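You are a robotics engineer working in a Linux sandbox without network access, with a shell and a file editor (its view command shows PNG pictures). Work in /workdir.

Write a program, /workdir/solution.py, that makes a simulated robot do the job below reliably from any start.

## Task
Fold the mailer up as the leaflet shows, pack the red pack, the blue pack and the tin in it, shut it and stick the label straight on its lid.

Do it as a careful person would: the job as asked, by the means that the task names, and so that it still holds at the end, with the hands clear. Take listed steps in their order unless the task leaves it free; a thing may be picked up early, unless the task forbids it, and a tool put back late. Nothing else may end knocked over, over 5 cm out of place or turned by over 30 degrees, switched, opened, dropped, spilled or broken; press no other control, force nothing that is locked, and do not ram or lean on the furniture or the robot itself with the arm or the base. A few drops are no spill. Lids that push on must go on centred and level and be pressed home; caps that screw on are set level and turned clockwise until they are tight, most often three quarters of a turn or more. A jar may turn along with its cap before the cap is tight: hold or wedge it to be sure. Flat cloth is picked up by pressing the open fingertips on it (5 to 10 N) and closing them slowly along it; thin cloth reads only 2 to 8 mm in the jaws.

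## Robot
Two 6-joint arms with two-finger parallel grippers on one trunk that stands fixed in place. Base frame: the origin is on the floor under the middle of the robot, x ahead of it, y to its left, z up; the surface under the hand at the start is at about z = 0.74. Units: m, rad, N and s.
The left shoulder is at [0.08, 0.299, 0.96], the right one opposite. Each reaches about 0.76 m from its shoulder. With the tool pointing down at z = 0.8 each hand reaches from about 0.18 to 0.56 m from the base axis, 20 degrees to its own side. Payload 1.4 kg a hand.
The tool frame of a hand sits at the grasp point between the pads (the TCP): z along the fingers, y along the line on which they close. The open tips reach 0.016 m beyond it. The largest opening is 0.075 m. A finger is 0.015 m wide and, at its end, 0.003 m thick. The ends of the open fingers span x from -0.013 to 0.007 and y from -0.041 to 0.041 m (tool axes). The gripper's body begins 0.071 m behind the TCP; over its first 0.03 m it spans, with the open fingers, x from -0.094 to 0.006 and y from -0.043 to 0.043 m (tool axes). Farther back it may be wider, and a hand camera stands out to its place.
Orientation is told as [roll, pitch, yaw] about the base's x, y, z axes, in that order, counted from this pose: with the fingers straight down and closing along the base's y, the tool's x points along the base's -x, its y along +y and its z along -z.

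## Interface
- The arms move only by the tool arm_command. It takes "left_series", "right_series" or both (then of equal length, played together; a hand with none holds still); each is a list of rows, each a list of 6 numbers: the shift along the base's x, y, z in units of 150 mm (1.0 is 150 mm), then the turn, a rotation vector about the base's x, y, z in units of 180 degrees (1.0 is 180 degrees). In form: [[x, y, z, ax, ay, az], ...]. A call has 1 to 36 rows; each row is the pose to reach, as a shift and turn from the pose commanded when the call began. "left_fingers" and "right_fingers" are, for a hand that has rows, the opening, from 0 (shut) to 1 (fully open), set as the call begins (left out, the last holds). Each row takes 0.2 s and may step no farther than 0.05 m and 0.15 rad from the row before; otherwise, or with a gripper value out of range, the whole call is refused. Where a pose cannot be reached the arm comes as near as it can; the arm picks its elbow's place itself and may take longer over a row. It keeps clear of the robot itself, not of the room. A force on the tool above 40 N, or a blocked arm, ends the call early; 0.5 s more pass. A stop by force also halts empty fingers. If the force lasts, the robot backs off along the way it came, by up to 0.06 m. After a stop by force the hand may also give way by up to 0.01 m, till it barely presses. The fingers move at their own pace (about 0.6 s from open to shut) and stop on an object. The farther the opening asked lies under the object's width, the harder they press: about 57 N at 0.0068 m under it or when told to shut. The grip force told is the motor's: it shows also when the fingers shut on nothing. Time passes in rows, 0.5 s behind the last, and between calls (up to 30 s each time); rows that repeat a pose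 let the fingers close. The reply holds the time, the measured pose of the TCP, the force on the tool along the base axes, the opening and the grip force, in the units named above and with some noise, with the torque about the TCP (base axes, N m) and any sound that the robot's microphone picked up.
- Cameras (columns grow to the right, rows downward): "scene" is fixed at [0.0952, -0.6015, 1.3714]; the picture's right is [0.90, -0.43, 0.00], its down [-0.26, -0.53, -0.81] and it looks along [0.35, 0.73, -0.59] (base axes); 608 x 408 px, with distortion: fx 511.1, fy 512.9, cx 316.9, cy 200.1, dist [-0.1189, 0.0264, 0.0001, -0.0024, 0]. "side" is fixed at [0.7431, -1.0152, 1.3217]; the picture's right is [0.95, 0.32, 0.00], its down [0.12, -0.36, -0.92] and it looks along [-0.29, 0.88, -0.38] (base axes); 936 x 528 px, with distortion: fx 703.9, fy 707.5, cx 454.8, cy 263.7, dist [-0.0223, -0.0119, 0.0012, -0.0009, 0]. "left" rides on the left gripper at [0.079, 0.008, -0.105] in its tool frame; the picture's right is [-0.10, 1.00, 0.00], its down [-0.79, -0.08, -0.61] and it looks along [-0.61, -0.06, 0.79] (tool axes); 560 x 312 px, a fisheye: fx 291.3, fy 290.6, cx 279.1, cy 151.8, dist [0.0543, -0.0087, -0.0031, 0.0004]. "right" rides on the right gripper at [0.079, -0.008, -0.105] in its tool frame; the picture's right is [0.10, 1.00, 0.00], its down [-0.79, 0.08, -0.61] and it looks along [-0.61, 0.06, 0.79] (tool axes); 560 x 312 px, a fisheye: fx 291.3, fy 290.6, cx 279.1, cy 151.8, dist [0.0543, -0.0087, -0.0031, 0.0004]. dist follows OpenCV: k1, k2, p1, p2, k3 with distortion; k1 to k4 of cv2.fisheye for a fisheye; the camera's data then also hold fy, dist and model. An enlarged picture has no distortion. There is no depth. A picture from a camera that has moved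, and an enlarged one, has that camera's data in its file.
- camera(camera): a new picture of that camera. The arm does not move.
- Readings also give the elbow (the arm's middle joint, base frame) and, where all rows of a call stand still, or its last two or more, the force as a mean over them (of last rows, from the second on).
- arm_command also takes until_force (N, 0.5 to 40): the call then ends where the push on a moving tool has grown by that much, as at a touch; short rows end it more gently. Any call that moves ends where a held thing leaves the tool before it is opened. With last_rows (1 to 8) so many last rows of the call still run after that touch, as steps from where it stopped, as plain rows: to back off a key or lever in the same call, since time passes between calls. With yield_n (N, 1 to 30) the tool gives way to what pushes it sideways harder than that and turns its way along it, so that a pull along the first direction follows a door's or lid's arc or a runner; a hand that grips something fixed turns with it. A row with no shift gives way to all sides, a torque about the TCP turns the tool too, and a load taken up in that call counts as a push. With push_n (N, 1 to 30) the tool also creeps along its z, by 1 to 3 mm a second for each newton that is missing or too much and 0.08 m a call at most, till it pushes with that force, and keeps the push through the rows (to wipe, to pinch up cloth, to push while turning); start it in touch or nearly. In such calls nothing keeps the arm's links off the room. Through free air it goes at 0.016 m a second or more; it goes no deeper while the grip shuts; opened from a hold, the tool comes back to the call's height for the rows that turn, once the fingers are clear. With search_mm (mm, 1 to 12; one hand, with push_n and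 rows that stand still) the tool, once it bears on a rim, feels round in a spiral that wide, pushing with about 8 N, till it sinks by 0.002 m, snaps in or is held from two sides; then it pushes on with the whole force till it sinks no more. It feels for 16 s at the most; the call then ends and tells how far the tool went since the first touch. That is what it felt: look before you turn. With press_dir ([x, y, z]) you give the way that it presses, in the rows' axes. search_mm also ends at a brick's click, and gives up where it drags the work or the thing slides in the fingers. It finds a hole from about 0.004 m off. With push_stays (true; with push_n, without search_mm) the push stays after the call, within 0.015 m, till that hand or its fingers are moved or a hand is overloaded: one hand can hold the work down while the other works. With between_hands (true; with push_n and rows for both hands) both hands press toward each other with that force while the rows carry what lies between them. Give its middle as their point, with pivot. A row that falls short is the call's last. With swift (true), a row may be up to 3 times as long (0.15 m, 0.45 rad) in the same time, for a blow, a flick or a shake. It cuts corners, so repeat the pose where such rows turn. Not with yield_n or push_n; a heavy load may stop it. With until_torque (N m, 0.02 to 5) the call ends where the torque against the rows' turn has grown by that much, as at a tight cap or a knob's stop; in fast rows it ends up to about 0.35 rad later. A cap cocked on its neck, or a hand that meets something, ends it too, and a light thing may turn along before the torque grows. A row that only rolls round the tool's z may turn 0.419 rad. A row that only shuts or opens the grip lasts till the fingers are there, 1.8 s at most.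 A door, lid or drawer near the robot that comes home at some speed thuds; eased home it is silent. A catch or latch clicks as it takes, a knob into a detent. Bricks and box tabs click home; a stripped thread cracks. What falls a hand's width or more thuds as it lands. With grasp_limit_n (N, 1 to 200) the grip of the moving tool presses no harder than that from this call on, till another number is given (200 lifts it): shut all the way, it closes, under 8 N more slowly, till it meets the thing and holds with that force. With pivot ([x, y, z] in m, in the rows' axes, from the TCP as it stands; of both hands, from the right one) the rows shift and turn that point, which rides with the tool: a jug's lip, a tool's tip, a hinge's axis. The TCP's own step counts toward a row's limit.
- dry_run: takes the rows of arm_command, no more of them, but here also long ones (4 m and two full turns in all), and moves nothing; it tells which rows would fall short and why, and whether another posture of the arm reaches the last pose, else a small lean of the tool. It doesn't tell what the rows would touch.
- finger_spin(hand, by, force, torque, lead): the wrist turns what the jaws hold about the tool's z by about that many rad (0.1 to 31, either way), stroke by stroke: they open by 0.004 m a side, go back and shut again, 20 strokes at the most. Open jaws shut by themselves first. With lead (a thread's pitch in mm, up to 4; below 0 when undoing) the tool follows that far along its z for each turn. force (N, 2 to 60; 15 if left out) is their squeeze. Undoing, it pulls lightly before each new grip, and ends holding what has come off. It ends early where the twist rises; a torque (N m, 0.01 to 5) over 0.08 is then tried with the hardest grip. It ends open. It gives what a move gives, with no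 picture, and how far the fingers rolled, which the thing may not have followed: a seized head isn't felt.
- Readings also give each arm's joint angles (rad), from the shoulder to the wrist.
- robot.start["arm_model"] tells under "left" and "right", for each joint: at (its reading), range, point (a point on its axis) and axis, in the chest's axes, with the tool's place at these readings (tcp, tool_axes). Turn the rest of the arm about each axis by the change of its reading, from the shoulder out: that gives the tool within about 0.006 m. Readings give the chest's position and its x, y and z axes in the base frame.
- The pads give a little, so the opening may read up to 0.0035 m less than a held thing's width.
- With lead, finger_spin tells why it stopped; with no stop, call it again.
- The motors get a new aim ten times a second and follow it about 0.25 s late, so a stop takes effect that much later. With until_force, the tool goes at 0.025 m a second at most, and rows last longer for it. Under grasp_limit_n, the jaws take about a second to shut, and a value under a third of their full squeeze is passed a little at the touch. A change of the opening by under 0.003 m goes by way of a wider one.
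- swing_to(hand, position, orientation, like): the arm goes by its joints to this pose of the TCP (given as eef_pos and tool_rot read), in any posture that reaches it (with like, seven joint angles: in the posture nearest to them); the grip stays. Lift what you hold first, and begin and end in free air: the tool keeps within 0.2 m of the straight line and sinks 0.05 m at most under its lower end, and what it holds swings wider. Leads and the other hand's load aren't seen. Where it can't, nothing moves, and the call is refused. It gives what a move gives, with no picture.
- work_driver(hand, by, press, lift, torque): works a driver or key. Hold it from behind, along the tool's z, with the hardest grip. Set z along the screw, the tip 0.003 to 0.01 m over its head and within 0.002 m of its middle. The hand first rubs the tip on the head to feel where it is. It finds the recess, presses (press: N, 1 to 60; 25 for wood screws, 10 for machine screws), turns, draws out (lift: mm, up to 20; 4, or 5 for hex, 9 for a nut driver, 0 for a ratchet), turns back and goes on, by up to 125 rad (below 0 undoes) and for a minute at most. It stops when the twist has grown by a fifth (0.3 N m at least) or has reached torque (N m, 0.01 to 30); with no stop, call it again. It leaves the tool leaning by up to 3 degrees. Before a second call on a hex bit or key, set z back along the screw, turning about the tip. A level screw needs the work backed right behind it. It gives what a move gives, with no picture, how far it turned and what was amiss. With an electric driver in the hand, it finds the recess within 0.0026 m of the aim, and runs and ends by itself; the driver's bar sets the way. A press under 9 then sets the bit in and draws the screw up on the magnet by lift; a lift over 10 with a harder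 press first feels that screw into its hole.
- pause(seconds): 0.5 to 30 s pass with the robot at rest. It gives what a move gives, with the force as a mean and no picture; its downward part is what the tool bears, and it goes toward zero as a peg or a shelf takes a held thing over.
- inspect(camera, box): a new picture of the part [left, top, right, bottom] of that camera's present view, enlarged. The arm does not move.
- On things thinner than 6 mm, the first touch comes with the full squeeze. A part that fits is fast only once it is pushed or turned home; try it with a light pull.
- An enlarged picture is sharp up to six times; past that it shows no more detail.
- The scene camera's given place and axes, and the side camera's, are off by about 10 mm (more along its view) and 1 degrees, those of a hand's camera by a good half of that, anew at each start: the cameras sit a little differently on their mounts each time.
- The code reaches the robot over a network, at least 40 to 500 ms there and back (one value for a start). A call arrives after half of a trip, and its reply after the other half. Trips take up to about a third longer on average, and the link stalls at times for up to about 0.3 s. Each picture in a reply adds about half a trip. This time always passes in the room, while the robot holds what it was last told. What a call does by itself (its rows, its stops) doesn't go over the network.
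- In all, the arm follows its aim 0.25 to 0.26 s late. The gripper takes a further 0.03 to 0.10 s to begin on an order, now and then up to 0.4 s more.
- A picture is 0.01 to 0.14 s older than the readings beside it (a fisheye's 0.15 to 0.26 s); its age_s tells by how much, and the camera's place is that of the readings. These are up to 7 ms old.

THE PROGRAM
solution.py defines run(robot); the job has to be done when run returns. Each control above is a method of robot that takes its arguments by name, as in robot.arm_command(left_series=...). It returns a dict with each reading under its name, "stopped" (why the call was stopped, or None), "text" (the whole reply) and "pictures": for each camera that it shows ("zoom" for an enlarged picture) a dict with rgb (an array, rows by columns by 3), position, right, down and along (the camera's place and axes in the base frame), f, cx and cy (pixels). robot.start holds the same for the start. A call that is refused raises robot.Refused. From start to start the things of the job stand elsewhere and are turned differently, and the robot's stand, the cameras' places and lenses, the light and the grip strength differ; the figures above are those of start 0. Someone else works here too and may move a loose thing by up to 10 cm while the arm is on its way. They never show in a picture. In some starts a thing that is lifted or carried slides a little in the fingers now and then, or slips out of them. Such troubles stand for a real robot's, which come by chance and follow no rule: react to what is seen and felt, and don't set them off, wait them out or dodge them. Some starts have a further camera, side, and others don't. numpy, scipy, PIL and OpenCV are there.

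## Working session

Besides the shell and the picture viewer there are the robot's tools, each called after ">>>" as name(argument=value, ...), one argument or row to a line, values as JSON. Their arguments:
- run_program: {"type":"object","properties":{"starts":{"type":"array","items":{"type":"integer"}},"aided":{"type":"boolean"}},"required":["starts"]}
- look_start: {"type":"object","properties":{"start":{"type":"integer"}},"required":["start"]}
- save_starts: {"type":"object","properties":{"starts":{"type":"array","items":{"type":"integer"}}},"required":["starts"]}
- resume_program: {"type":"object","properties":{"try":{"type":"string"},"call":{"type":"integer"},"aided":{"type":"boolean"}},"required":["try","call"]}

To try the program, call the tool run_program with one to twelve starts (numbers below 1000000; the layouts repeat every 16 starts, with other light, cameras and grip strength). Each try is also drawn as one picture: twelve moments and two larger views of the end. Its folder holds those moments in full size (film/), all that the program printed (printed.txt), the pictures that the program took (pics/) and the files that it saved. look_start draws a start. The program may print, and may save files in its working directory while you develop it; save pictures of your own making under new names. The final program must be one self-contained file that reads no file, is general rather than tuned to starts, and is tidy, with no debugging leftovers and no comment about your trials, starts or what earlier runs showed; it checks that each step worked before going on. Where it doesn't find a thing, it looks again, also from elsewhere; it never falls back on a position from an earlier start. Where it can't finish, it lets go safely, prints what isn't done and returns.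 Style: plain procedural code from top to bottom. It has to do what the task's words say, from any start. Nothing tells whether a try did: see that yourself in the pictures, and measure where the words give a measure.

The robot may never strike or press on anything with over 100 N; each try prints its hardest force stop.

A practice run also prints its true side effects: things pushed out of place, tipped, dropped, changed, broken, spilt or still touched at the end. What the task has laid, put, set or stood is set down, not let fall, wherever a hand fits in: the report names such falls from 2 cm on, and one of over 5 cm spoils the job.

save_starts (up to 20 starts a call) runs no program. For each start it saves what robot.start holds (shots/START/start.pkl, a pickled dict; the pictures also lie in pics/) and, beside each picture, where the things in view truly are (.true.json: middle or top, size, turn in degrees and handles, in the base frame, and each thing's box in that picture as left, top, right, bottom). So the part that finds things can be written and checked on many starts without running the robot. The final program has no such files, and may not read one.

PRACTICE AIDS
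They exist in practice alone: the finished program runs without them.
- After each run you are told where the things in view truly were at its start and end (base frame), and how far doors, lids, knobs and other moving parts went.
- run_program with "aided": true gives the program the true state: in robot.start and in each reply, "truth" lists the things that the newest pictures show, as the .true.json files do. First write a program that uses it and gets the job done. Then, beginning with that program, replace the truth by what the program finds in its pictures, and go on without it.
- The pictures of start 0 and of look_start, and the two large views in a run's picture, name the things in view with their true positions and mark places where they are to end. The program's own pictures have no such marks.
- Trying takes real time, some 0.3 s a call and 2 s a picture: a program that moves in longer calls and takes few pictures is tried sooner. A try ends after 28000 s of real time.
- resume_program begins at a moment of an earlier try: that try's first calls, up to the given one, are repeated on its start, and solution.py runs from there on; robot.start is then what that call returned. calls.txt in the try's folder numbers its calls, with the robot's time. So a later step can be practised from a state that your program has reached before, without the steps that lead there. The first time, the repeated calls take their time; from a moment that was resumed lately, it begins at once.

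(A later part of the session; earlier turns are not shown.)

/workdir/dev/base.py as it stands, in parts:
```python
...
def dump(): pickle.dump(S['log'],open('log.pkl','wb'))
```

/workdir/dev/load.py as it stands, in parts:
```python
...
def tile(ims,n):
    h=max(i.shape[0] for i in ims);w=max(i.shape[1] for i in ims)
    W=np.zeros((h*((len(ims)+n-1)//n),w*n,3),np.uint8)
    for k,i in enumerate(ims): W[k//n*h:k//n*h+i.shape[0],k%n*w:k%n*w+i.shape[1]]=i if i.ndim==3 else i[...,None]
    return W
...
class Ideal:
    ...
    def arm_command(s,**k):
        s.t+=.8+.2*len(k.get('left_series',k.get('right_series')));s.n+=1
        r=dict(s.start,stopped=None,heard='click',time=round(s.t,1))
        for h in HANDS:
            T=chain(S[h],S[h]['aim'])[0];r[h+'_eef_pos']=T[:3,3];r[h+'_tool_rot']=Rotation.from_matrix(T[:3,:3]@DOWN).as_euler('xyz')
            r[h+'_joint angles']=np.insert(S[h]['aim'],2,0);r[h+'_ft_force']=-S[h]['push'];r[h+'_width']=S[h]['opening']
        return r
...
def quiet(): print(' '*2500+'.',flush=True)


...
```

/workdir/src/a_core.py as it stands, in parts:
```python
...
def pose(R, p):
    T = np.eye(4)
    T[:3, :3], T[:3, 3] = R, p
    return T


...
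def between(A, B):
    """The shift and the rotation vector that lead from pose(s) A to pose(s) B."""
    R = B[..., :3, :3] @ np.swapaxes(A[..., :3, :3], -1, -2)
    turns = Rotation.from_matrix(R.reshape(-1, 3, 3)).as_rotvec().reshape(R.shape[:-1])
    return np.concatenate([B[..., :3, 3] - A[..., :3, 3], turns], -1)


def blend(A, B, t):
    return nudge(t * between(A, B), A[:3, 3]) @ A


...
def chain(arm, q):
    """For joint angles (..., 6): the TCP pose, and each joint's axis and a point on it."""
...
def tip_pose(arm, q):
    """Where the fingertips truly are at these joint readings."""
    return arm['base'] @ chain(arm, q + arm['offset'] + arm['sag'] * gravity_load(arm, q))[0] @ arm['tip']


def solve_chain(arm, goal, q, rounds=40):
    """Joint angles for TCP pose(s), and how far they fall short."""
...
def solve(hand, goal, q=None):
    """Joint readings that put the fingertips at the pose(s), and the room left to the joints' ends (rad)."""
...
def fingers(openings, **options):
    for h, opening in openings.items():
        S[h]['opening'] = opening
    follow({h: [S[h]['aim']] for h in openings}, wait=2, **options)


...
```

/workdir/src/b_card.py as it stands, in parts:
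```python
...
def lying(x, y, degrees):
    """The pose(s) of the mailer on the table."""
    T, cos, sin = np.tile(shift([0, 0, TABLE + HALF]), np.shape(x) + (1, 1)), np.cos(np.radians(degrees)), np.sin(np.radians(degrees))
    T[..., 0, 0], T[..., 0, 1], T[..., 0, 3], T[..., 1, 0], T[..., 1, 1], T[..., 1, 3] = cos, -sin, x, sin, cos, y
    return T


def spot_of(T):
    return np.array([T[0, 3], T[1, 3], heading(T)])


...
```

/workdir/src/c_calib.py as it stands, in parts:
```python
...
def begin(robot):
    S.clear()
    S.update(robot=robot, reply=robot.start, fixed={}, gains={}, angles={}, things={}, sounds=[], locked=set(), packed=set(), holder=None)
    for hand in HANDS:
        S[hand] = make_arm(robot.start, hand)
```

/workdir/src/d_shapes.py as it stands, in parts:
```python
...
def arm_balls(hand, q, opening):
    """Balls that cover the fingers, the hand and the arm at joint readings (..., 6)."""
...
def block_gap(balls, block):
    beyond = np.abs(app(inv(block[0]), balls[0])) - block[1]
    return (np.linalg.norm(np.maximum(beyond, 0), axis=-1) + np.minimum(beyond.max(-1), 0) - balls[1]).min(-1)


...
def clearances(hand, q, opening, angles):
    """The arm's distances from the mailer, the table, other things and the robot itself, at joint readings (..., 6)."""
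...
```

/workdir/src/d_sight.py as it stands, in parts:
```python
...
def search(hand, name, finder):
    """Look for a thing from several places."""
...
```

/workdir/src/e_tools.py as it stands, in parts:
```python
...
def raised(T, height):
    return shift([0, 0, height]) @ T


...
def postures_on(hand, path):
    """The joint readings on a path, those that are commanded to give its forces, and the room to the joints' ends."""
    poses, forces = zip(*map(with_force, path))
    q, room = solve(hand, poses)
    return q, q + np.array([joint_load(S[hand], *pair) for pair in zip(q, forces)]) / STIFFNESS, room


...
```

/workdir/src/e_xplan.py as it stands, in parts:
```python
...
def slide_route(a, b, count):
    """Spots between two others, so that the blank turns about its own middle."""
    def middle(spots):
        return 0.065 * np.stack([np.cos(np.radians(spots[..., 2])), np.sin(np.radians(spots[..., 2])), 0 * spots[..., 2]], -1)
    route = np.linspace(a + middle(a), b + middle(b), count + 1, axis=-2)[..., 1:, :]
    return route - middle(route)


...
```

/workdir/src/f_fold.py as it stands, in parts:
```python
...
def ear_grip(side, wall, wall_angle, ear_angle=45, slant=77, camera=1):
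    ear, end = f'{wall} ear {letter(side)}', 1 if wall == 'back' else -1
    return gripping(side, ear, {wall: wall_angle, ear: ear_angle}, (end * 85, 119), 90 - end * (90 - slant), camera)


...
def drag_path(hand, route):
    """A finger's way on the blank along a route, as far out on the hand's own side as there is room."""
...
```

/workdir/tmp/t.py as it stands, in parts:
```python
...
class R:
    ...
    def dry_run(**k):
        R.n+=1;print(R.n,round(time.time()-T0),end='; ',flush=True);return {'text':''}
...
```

```bash
cd /workdir; cat runs/069_start8/solution.py; ./log 30 069_start8; ./log 30 069_start3; cat tmp/dry.py | head -40; python3 -c "
import pickle;d=pickle.load(open('tmp/dry.pkl','rb'));print(type(d),len(d));print(str(d[:3] if isinstance(d,list) else d)[:1500])"
```

```text
LIMIT=1700
exec(open('/workdir/dev/load.py').read())
MAXT=1
def run(robot): full(robot)
 ~~~~^^^^^^^
 File "<string>" line 184 in full
 File "/workdir/src/k_main.py" line 30 in persist
 action(*arguments)
 ~~~~~~^^^^^^^^^^^^
 File "/workdir/src/c_calib.py" line 111 in survey
 pictures = circle_blank(left) + circle_blank(right)
 ~~~~~~~~~~~~^^^^^^^^
 File "/workdir/src/c_calib.py" line 92 in circle_blank
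 park(other(hand))
 ~~~~^^^^^^^^^^^^^
 File "/workdir/src/c_calib.py" line 12 in park
 go(hand pose(rz(-20 * side_of(hand)) @ DOWN [0.3 0.37 * side_of(hand) 0.96]))
 ~~^^^^^^^^^^^^^^^^^^^^^^^^^^^^^^^^^^^^^^^^^^^^^^^^^^^^^^^^^^^^^^^^^^^^^^^^^^^^^^^
 File "/workdir/src/e_tools.py" line 58 in go
 end_gaps end_places = least_clearance(hand ends) - 0.002 tip_pose(arm ends)[: :3 3]
 ~~~~~~~~~~~~~~~^^^^^^^^^^^^
 File "/workdir/src/e_tools.py" line 40 in least_clearance
 return np.min(list(clearances(hand q S[hand][opening] S[angles]).values()) 0)
 ~~~~~~~~~~^^^^^^^^^^^^^^^^^^^^^^^^^^^^^^^^^^^^^^^^^^
 File "/workdir/src/d_shapes.py" line 64 in clearances
 things=np.min([block_gap(near block) for block in [MAST *S[things].values()]] 0)
 ~~~~~~~~~^^^^^^^^^^^^^
 File "/workdir/src/d_shapes.py" line 37 in block_gap
 beyond = np.abs(app(inv(block[0]) balls[0])) - block[1]
 ~~~^^^^^^^^^^
 File "/workdir/src/a_core.py" line 58 in inv
 return pose(T[:3 :3].T -T[:3 :3].T @ T[:3 3])
 ~^^^^^^^^
TypeError:float object is not subscriptable
05:10
 ~~~~^^^^^^^
 File "<string>" line 184 in full
 File "/workdir/src/k_main.py" line 30 in persist
 action(*arguments)
 ~~~~~~^^^^^^^^^^^^
 File "/workdir/src/c_calib.py" line 111 in survey
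 pictures = circle_blank(left) + circle_blank(right)
 ~~~~~~~~~~~~^^^^^^^^
 File "/workdir/src/c_calib.py" line 92 in circle_blank
 park(other(hand))
 ~~~~^^^^^^^^^^^^^
 File "/workdir/src/c_calib.py" line 12 in park
 go(hand pose(rz(-20 * side_of(hand)) @ DOWN [0.3 0.37 * side_of(hand) 0.96]))
 ~~^^^^^^^^^^^^^^^^^^^^^^^^^^^^^^^^^^^^^^^^^^^^^^^^^^^^^^^^^^^^^^^^^^^^^^^^^^^^^^^
 File "/workdir/src/e_tools.py" line 58 in go
 end_gaps end_places = least_clearance(hand ends) - 0.002 tip_pose(arm ends)[: :3 3]
 ~~~~~~~~~~~~~~~^^^^^^^^^^^^
 File "/workdir/src/e_tools.py" line 40 in least_clearance
 return np.min(list(clearances(hand q S[hand][opening] S[angles]).values()) 0)
 ~~~~~~~~~~^^^^^^^^^^^^^^^^^^^^^^^^^^^^^^^^^^^^^^^^^^
 File "/workdir/src/d_shapes.py" line 64 in clearances
 things=np.min([block_gap(near block) for block in [MAST *S[things].values()]] 0)
 ~~~~~~~~~^^^^^^^^^^^^^
 File "/workdir/src/d_shapes.py" line 37 in block_gap
 beyond = np.abs(app(inv(block[0]) balls[0])) - block[1]
 ~~~^^^^^^^^^^
 File "/workdir/src/a_core.py" line 58 in inv
 return pose(T[:3 :3].T -T[:3 :3].T @ T[:3 3])
 ~^^^^^^^^
TypeError:float object is not subscriptable
05:10
exec(open('/workdir/solution.py').read())
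def dev(robot,a,b):
    restore(None,a,b);S['robot']=Ideal(S['robot'].start);monitor()
peek=quiet=look=true_box=tell=snap=mark=observe=film=lambda *a,**k:None
holds=lambda n:True
run(None);print('sim time',round(S['robot'].t))
<class 'list'> 112
[(array([[0.17247095, 0.55254407, 1.75139605, 0.81647564, 1.40125697,
        0.19174733],
       [0.19300849, 0.55654987, 1.7449141 , 0.81543932, 1.40172853,
        0.21257768],
       [0.21338247, 0.56111262, 1.73751524, 0.81480182, 1.40226747,
        0.23323856],
       [0.23357812, 0.56623004, 1.72919704, 0.8145716 , 1.4028714 ,
        0.25371462],
       [0.25358153, 0.57189983, 1.71995651, 0.81475744, 1.40353772,
        0.27399139],
       [0.27337967, 0.57811972, 1.70978996, 0.81536849, 1.40426368,
        0.29405535],
       [0.2929604 , 0.58488766, 1.69869286, 0.81641426, 1.40504643,
        0.31389394],
       [0.31231252, 0.59220184, 1.68665976, 0.81790468, 1.405883  ,
        0.3334956 ],
       [0.33142579, 0.60006084, 1.67368407, 0.81985008, 1.40677035,
        0.35284976],
       [0.35029089, 0.60846376, 1.65975792, 0.82226132, 1.40770537,
        0.37194685],
       [0.36889947, 0.61741036, 1.64487193, 0.8251498 , 1.40868495,
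        0.39077832],
       [0.38724411, 0.62690117, 1.629015  , 0.82852757, 1.40970594,
        0.4093366 ],
       [0.40531829, 0.63693771, 1.61217406, 0.83240746, 1.41076524,
        0.42761509],
       [0.42311641, 0.64752263, 1.59433372, 0.83680318, 1.41185973,
        0.44560813],
       [0.44063374, 0.6586599 , 1.57547598, 0.84172949, 1.41298638,
        0.46331099],
       [0.45786636, 0.67035506, 1.55557977, 0.8472024 , 1.4141422 ,
        0.48071979],
       [0.47481119, 0.68261549, 1.53462051, 0.85323941, 1.41532428,
      
```

View /workdir/runs/070_start3/film.png

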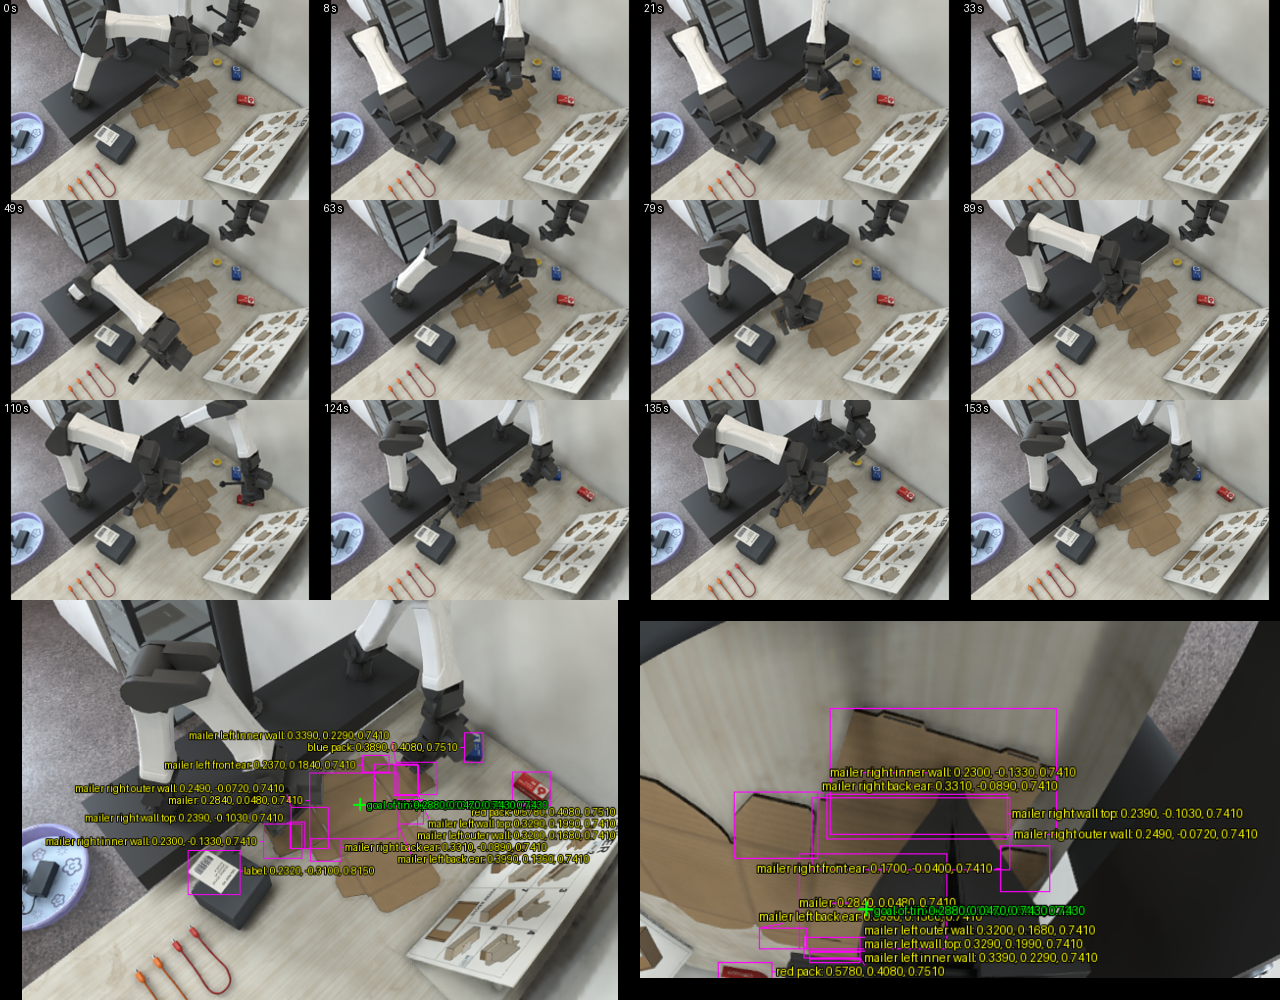

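```bash
cd /workdir; cat > tmp/r1.py <<'E'
exec(open('/workdir/dev/load.py').read())
def kept(run,n):
    tag,st,P,d,tr,start=pickle.load(open(glob.glob(f'/workdir/runs/{run}/kept_{n:03d}.pkl')[0],'rb'));S.clear();S.update(d);return P,tr
P,tr=kept('070_start3',76)
here=spot_of(S['box']);route=lying(*np.r_[[here],slide_route(here,np.array([.33,.075,6]),6)].T)
S['left']['aim']=solve('left',drag_path('left',route)[0][0])[0]
T=raised(drag_path('right',route)[0][0],.01);q,room=solve('right',T);print(T,np.degrees(q),room)
print({k:(v*1000).round() for k,v in clearances('right',q,0,{}).items()})
b=arm_balls('right',q,0);g=np.array([block_gap((b[0][i:i+1],b[1][i:i+1]),PEDESTAL) for i in range(len(b[1]))]);i=np.argsort(g)[:14];print(len(g),np.c_[i,g[i]*1000,b[0][i]*1000,b[1][i]*1000].round())
print(chain(S['right'],q)[2], np.degrees(S['right']['offset']),S['right']['base'],tip_pose(S['right'],q)[:3,3],app(chain(S['right'],q)[0],TIP))
P,tr=kept('070_start8',170);S['box']=lying(.40,.10,12)
for a,z in((25,0),(45,0),(62,.012)):
    q,told,room=postures_on('left',[(raised(ear_grip('left','front',a),z),-1.5*UP)]);print(np.degrees(q),np.degrees(told),room)
print(np.degrees(S['left']['range']).T)
E
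python3 tmp/r1.py; grep -l "friction" runs/*/solution.py; grep -h "robot's body\|robots body" runs/*/printed.txt | cut -c1-250 | head -20;grep -h "that pose" runs/*/printed.txt | cut -c1-250 | head
```

```text
[[-0.   -1.   -0.05  0.22]
 [-0.98 -0.01  0.17 -0.15]
 [-0.17  0.05 -0.98  0.75]
 [ 0.    0.    0.    1.  ]] [ 42.36  13.75 143.59  18.17  78.47 -47.05] 0.5482171148171182
{'mailer': np.float64(10.0), 'body': np.float64(40.0), 'table': np.float64(13.0), 'things': np.float64(32.0), 'pedestal': np.float64(16.0), 'partner': np.float64(221.0)}
91 [[  58.   36.  202. -156.  848.   16.]
 [  61.   36.  202. -124.  854.   16.]
 [  64.   36.  202.  -91.  860.   16.]
 [  90.   36.   75. -285.  961.   40.]
 [  65.   50.  231. -129.  875.   31.]
 [  66.   52.  232. -133.  898.   31.]
 [  27.   54.  216. -130.  830.   12.]
 [   9.   56.  217. -159.  822.   11.]
 [  26.   58.  218. -134.  816.   10.]
 [  67.   59.  233. -137.  921.   31.]
 [  73.   59.  231. -258.  871.   22.]
 [   8.   60.  219. -159.  810.    9.]
 [  22.   60.  219.  -80.  842.    9.]
 [  25.   62.  219. -139.  802.    8.]]
[[ 0.06 -0.3   0.92]
 [ 0.07 -0.29  0.96]
 [ 0.12 -0.24  1.22]
 [ 0.23 -0.14  1.01]
 [ 0.27 -0.11  0.94]
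 [ 0.23 -0.13  0.91]] [ 0.    0.01  0.63 -0.7   1.66 -0.45] [[ 1.   -0.   -0.01  0.01]
 [ 0.    1.   -0.    0.  ]
 [ 0.01  0.    1.    0.  ]
 [ 0.    0.    0.    1.  ]] [ 0.22 -0.15  0.75] [ 0.22 -0.15  0.75]
[[ -7.12  31.85 132.71  15.26  45.57  18.03]] [[ -7.12  32.1  132.81  15.09  46.65  17.77]] [0.74]
[[ -7.77  46.6  112.27  42.06  44.4   16.68]] [[ -7.77  46.86 112.32  41.62  45.41  16.48]] [0.74]
[[-8.11 58.96 95.02 64.96 43.76 15.46]] [[-8.11 59.22 95.03 64.33 44.61 15.32]] [0.4]
[[-148.  -88.    2.  -88.    2. -118.]
 [ 173.  118.  175.   88.  178.  118.]]
   [call 34] {'right hand out of reach, approached as far as the arm can': "row 6 (row 6: the arm would meet the robot's body; short by 0.005 m and 0.017 rad)"}
<run_path>.Trouble: the arm stopped (right hand out of reach, approached as far as the arm can: row 6 (row 6: the arm would meet the robot's body; short by 0.005 m and 0.017 rad))
   [call 157] {'left hand out of reach, approached as far as the arm can': "row 18 (row 18: the arm would meet the robot's body; short by 0.022 m and 0.0 rad)"}
<run_path>.Trouble: the arm stopped (left hand out of reach, approached as far as the arm can: row 18 (row 18: the arm would meet the robot's body; short by 0.022 m and 0.0 rad))
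   [call 67] {'left hand out of reach, approached as far as the arm can': "row 1 (row 1: the arm would meet the robot's body; short by 0.001 m and 0.087 rad)"}
the arm stopped (left hand out of reach, approached as far as the arm can: row 1 (row 1: the arm would meet the robot's body; short by 0.001 m and 0.087 rad))
left hand would fall short: row 31, 32, 33, 34, 35 (row 31: the arm would meet the robot's body; short by 0.008 m and 0.0 rad; no clear posture reaches the last pose from here)
   [call 56] {'left hand out of reach, approached as far as the arm can': "row 13 (row 13: the arm would meet the robot's body; short by 0.01 m and 0.035 rad)"}
TROUBLE the arm stopped (left hand out of reach, approached as far as the arm can: row 13 (row 13: the arm would meet the robot's body; short by 0.01 m and 0.035 rad))
   [call 58] {'right hand out of reach, approached as far as the arm can': "row 2 (row 2: the arm would meet the robot's body; short by 0.004 m and 0.017 rad)"}
TROUBLE the arm stopped (right hand out of reach, approached as far as the arm can: row 2 (row 2: the arm would meet the robot's body; short by 0.004 m and 0.017 rad))
   [call 63] {'right hand out of reach, approached as far as the arm can': "row 1 (row 1: the arm would meet the robot's body; short by 0.015 m and 0.052 rad)"}
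TROUBLE the arm stopped (right hand out of reach, approached as far as the arm can: row 1 (row 1: the arm would meet the robot's body; short by 0.015 m and 0.052 rad))
   [call 130] {'left hand out of reach, approached as far as the arm can': "row 7 (row 7: the arm would meet the robot's body; short by 0.006 m and 0.052 rad)"}
TROUBLE the arm stopped (left hand out of reach, approached as far as the arm can: row 7 (row 7: the arm would meet the robot's body; short by 0.006 m and 0.052 rad))
   [call 139] {'right hand out of reach, approached as far as the arm can': "row 4 (row 4: the arm would meet the robot's body; short by 0.003 m and 0.0 rad)"}
TROUBLE ['side hold'] the arm stopped (right hand out of reach, approached as far as the arm can: row 4 (row 4: the arm would meet the robot's body; short by 0.003 m and 0.0 rad))
   [call 65] {'right hand out of reach, approached as far as the arm can': "row 7 (row 7: the arm would meet the robot's body; short by 0.008 m and 0.0 rad)"}
   [call 78] {'right hand out of reach, approached as far as the arm can': "row 8 (row 8: the arm would meet the robot's body; short by 0.009 m and 0.0 rad)"}
   [call 194] {'left hand out of reach, approached as far as the arm can': "row 1 (row 1: the arm can't take that pose from this posture; short by 0.0 m and 0.052 rad)"}
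```

```bash
cd /workdir; cat > solution.py <<'E'
LIMIT=300
exec(open('/workdir/dev/load.py').read())
import re
def dry(h,poses):
    t=time.time()
    try: r=S['robot'].dry_run(**{h+'_series':(between(S[h]['sent'],np.array(poses))/([0.15]*3+[np.pi]*3)).tolist()})['text']
    except S['robot'].Refused as e: r='REFUSED '+str(e)
    return r,time.time()-t
def run(robot):
    begin(robot);S['box']=lying(.29,.05,-17);out=[]
    q=np.radians([-8.11,59.22,95.03,64.33,44.61,15.32])
    print('pose8',dry('left',chain(S['left'],np.linspace(S['left']['aim'],q,12)[1:])[0]))
    for j,e in((3,88),(3,-88),(4,2),(4,178),(5,118),(2,175)):
        q0=np.radians([0,15,85,40,90,0]);q=np.tile(q0,(24,1));q[:,j]=np.radians(np.r_[np.linspace(np.degrees(q0[j]),e-16*np.sign(e-np.degrees(q0[j])),8),e-np.arange(15,-1,-1)*np.sign(e-np.degrees(q0[j]))])
        print('limit',j,e,dry('left',chain(S['left'],q)[0]))
    rng=np.random.default_rng(1)
    for opening in(0.075,0):
        fingers({'right':opening})
        for yaw,back,o in [(y,0,0) for y in(-90,-45,0,45,90)]+([] if opening else [(rng.uniform(-100,100),rng.uniform(-40,10),rng.uniform(0,45)) for _ in range(30)]):
            if time.time()-T0>170: break
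            R=rx(o)@ry(back)@rz(-yaw)@DOWN;P=[pose(R,[x,-.08,.76]) for x in np.arange(.38,.17,-.007)]
            P=[blend(S['right']['sent'],P[0],t) for t in(.25,.5,.75)]+P
            txt,dt=dry('right',P);out.append((opening,P,txt));m=re.search(r'\(row (\d+): (.*?); short by ([\d.]+) m and ([\d.]+)',txt)
            if m:
                q=solve_chain(S['right'],P[int(m[1])-1],np.array([0.5, 0.5, 1.7, 0.6, 1.57, 0.0]))[0];g=[]
                for op in(0,.075):
                    b=arm_balls('right',q,op);gg=[block_gap((b[0][i:i+1],b[1][i:i+1]),PEDESTAL) for i in range(81)];g+=[(int(np.argmin(gg)),round(min(gg)*1000))]
                print(opening,round(yaw),round(back),round(o),m[1],m[2][8:20],m[3],m[4],g,np.degrees(q[2:]).round(),'%.1f'%dt,flush=True)
            else: print(opening,yaw,back,o,txt[:200])
    pickle.dump(out,open('probe.pkl','wb'))
    def show(tag,r): print(tag,np.array(r['right_eef_pos'])*1000,np.degrees(r['right_tool_rot']).round(1),r['time'],{k:v for k,v in r.items() if 'reach' in k or k=='stopped'},flush=True)
    for pos in([.32,-.15,.85],[.32,-.15,.85],[.325,-.15,.85]):
        try: show('swing',robot.swing_to(hand='right',position=pos,orientation=[0,0,0],like=S['reply']['right_joint angles']))
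        except robot.Refused as e: print('refused',e)
    show('zero',robot.arm_command(right_series=[[0]*6]))
    show('in',robot.arm_command(right_series=[[-.2,0,0,0,0,0],[-.4,0,0,0,0,0],[-.6,0,0,0,0,0],[-.8,0,0,0,0,0],[-1,0,0,0,0,0],[-1.2,0,0,0,0,0]]))
    show('zero',robot.arm_command(right_series=[[0]*6]))
    show('out',robot.arm_command(right_series=[[.2,0,0,0,0,0],[.4,0,0,0,0,0],[.6,0,0,0,0,0],[.8,0,0,0,0,0],[1,0,0,0,0,0],[1.2,0,0,0,0,0]]))
    quiet();quiet()
E
```

```text
(no output)
```

>>> run_program(
  starts=[3],
  aided=true,
)

```text
start 3: the program ran to its end; ended at 19 s after 56 calls; force stops 0; side effects: none; picture: runs/071_start3/film.png
truly, at the start (base frame, m): mailer middle [0.284, 0.048, 0.741], turned -107.0 degrees; red pack middle [0.525, 0.297, 0.751], turned -146.0 degrees; mailer inside top [0.288, 0.047, 0.743], turned -107.0 degrees; blue pack middle [0.389, 0.408, 0.751], turned -52.0 degrees; tin middle [0.27, 0.391, 0.75], turned 87.0 degrees; label middle [0.232, -0.31, 0.815], turned -75.0 degrees; mailer right outer wall middle [0.249, -0.072, 0.741], turned to -0.0 degrees (shut 90.0, open 0.0); mailer left inner wall middle [0.339, 0.229, 0.741], turned to 0.0 degrees (shut 90.0, open 0.0); mailer back wall middle [0.367, 0.023, 0.741], turned to -0.0 degrees (shut 90.0, open 0.0); mailer right back ear middle [0.331, -0.089, 0.741], turned to 0.0 degrees (shut 90.0, open 0.0); mailer front wall middle [0.203, 0.072, 0.741], turned to 0.0 degrees (shut 90.0, open 0.0); mailer right wall top middle [0.239, -0.103, 0.741], turned to 0.0 degrees (shut 90.0, open 0.0); mailer right front ear middle [0.17, -0.04, 0.741], turned to -0.0 degrees (shut 90.0, open 0.0); mailer left wall top middle [0.329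, 0.199, 0.741], turned to 0.0 degrees (shut 90.0, open 0.0); mailer left front ear middle [0.237, 0.184, 0.741], turned to -0.0 degrees (shut 90.0, open 0.0); mailer right inner wall middle [0.23, -0.133, 0.741], turned to 0.0 degrees (shut 90.0, open 0.0)
truly, at the end (base frame, m): mailer middle [0.284, 0.048, 0.741], turned -107.0 degrees; red pack middle [0.525, 0.297, 0.751], turned -146.0 degrees; mailer inside top [0.288, 0.047, 0.743], turned -107.0 degrees; blue pack middle [0.389, 0.408, 0.751], turned -52.0 degrees; tin middle [0.27, 0.391, 0.75], turned 87.0 degrees; label middle [0.232, -0.31, 0.815], turned -75.0 degrees; mailer right back ear middle [0.331, -0.089, 0.741], turned to 0.0 degrees (shut 90.0, open 0.0); mailer right lid wing middle [0.417, -0.102, 0.741], turned to 0.0 degrees (shut 90.0, open 0.0); mailer right wall top middle [0.239, -0.103, 0.741], turned to 0.0 degrees (shut 90.0, open 0.0); mailer right inner wall middle [0.23, -0.133, 0.741], turned to 0.0 degrees (shut 90.0, open 0.0); mailer right outer wall middle [0.249, -0.072, 0.741], turned to -0.0 degrees (shut 90.0, open 0.0); label feeder middle [0.27, -0.3, 0.777], turned -75.0 degrees; mailer back wall middle [0.367, 0.023, 0.741], turned to -0.0 degrees (shut 90.0, open 0.0); mailer lid middle [0.447, -0.001, 0.741], turned to -0.0 degrees (shut 90.0, open 0.0); mailer right front ear middle [0.17, -0.04, 0.741], turned to -0.0 degrees (shut 90.0, open 0.0); mailer tuck flap middle [0.524, -0.024, 0.741], turned to -0.0 degrees (shut 90.0, open 0.0)
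truly, parts that move: mailer right outer wall turns from 90 (shut) to 0 (open) degrees: -0 at the start, -0 to -0 on the way, -0 at the end; mailer left inner wall turns from 90 (shut) to 0 (open) degrees: 0 at the start, 0 to 0 on the way, 0 at the end; mailer back wall turns from 90 (shut) to 0 (open) degrees: -0 at the start, -0 to -0 on the way, -0 at the end; mailer right back ear turns from 90 (shut) to 0 (open) degrees: 0 at the start, 0 to 0 on the way, 0 at the end; mailer front wall turns from 90 (shut) to 0 (open) degrees: 0 at the start, 0 to 0 on the way, 0 at the end; mailer right wall top turns from 90 (shut) to 0 (open) degrees: 0 at the start, 0 to 0 on the way, 0 at the end; mailer right front ear turns from 90 (shut) to 0 (open) degrees: -0 at the start, -0 to -0 on the way, -0 at the end; mailer left wall top turns from 90 (shut) to 0 (open) degrees: 0 at the start, 0 to 0 on the way, 0 at the end
                                                                                                                                                                                                                                                                                                                                                                                                                                                                                                                                                                                                                                                                                                                                                                                                                                                                                                                                                                                                                                                                                                                                                                                                                                                                                                                                                                                                                                                                                                                           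                                                                                                                                                                                                                                                                                                                                                                                                                                                                                                                                                                                                                                                                                                                                                                                                                                                                                                                                                                                                                                                                       .
```

```bash
cd /workdir; ./log 70
```

```text
pose8 (every row is in reach 0.2950468063354492)
limit 3 88 (every row is in reach 0.34639430046081543)
limit 3 -88 (every row is in reach 0.3781752586364746)
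limit 4 2 (every row is in reach 0.2884070873260498)
limit 4 178 (every row is in reach 0.29757070541381836)
limit 5 118 (every row is in reach 0.35746097564697266)
limit 2 175 ("left hand would fall short:row 7 8 9 10 11 12 13 14 15 16 17 18 19 20 21 22 23 24 (row 7:the arm would meet the robots body; short by 0.05 m and 0.105 rad; no clear posture reaches the last pose from here)" 0.8372628
0.075 -90 0 0 27 would meet t 0.008 0.0 [(58 26) (58 4)] [125 27 90 -31] 0.5
0.075 -45 0 0 29 would meet t 0.008 0.0 [(73 -26) (73 -26)] [126 26 90 10] 0.5
0.075 0 0 0 every row is in reach
0.075 45 0 0 29 would meet t 0.007 0.0 [(73 -26) (73 -26)] [138 21 90 92] 0.5
0.075 90 0 0 5 at its end ( 0.008 0.017 [(56 180) (56 158)] [111 33 90 119] 0.6
0 -90 0 0 30 would meet t 0.009 0.0 [(58 5) (58 -17)] [128 25 90 -28] 0.4
0 -45 0 0 32 would meet t 0.009 0.0 [(73 -29) (73 -29)] [129 25 90 13] 0.8
0 0 0 0 every row is in reach
0 45 0 0 31 would meet t 0.003 0.0 [(73 -29) (73 -29)] [140 20 90 94] 0.4
0 90 0 0 5 at its end ( 0.008 0.017 [(56 180) (56 158)] [111 33 90 119] 0.7
0 2.364324940051347 7.523184816296762 6.487182572383518 every row is in reach
0 90 -24 19 4 at its end ( 0.011 0.087 [(76 91) (76 91)] [142 -23 86 122] 0.7
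0 66 -20 25 27 would meet t 0.008 0.0 [(73 -25) (73 -25)] [170 -42 87 114] 0.5
0 -94 -2 24 28 would meet t 0.004 0.0 [(64 10) (64 -12)] [149 -5 78 -38] 0.4
0 -34 -1 14 24 would meet t 0.005 0.0 [(73 -3) (73 -3)] [132 14 81 10] 0.5
0 -9 -33 18 14 would meet t 0.007 0.0 [(73 4) (73 4)] [148 -26 100 35] 0.8
0 -59 -27 34 21 would meet t 0.006 0.0 [(73 -3) (73 -3)] [160 -41 90 -3] 0.5
0 -44 -16 44 21 would meet t 0.003 0.0 [(73 -1) (73 -1)] [159 -42 66 5] 0.6
0 92 -4 24 11 at its end ( 0.008 0.0 [(76 118) (62 108)] [137 -1 69 119] 0.6
0 -45 -32 44 22 would meet t 0.009 0.0 [(73 -31) (73 -31)] [169 -69 88 15] 0.6
0 3 -34 28 14 would meet t 0.009 0.0 [(73 2) (73 2)] [156 -43 91 48] 0.7
0 55 -9 41 29 would meet t 0.006 0.0 [(73 -20) (73 -20)] [169 -58 61 97] 0.4
0 -92 -14 21 26 would meet t 0.004 0.0 [(64 13) (64 -9)] [150 -10 91 -31] 0.5
0 -88 -8 38 29 would meet t 0.009 0.0 [(58 2) (58 -20)] [164 -33 74 -29] 0.4
0 19 -27 38 15 would meet t 0.007 0.0 [(73 6) (73 6)] [157 -50 74 62] 0.7
0 2 -14 34 17 would meet t 0.005 0.0 [(73 6) (73 6)] [147 -23 69 40] 0.6
0 -70 1 31 31 would meet t 0.008 0.0 [(73 -7) (58 -16)] [153 -10 70 -17] 0.5
0 57 -30 36 18 would meet t 0.003 0.0 [(76 -15) (76 -15)] [167 -72 81 103] 0.6
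0 -62 -36 38 22 would meet t 0.005 0.0 [(73 -19) (73 -19)] [167 -62 101 1] 0.5
0 72 4 21 31 would meet t 0.009 0.0 [(73 6) (56 -13)] [157 -6 71 111] 0.5
0 -45 -40 29 19 would meet t 0.01 0.0 [(73 -18) (73 -18)] [161 -49 106 11] 0.8
0 44 2 13 32 would meet t 0.008 0.0 [(73 -17) (73 -17)] [149 6 80 88] 0.4
0 -57 -8 36 25 would meet t 0.004 0.0 [(73 -1) (73 -1)] [155 -23 69 -8] 0.5
0 93 -32 22 4 at its end ( 0.026 0.209 [(76 55) (76 55)] [149 -41 89 128] 0.6
0 79 -19 27 19 at its end ( 0.008 0.0 [(76 25) (76 25)] [161 -38 80 119] 0.5
0 -95 -6 41 28 would meet t 0.008 0.0 [(64 4) (64 -18)] [165 -36 69 -38] 0.5
0 65 4 30 31 would meet t 0.007 0.0 [(73 1) (56 -9)] [159 -16 63 100] 0.8
0 -51 -2 10 27 would meet t 0.008 0.0 [(73 -9) (73 -9)] [133 16 85 1] 0.5
0 66 -37 37 13 would meet t 0.005 0.0 [(76 -19) (76 -19)] [163 -80 84 113] 0.6
0 -67 -21 14 24 would meet t 0.008 0.0 [(73 -5) (73 -5)] [145 -6 101 -8] 0.6
swing [321.5 -147.6 848 ] [-0.2 0.1 0 ] 12.1 {stopped:None}
swing [320 -148.6 847.6] [-0.3 0.3 0 ] 12.9 {stopped:None}
swing [321.2 -150.2 847.7] [-0.3 0.3 0 ] 13.8 {stopped:None}
zero [321.7 -150.5 847.8] [-0.3 0.2 0 ] 14.7 {stopped:None}
in [174.2 -148.5 849 ] [0 0 0.2] 16.5 {stopped:None right hand out of reach approached as far as the arm can:"row 6 (row 6:the arm would meet the robots body; short by 0.026 m and 0.0 rad)"}
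zero [174.1 -148.5 848.9] [0 0 0.2] 17.4 {stopped:None}
out [349.1 -148.3 850.7] [0.1 -0.6 0 ] 19.3 {stopped:None}
05:12
```

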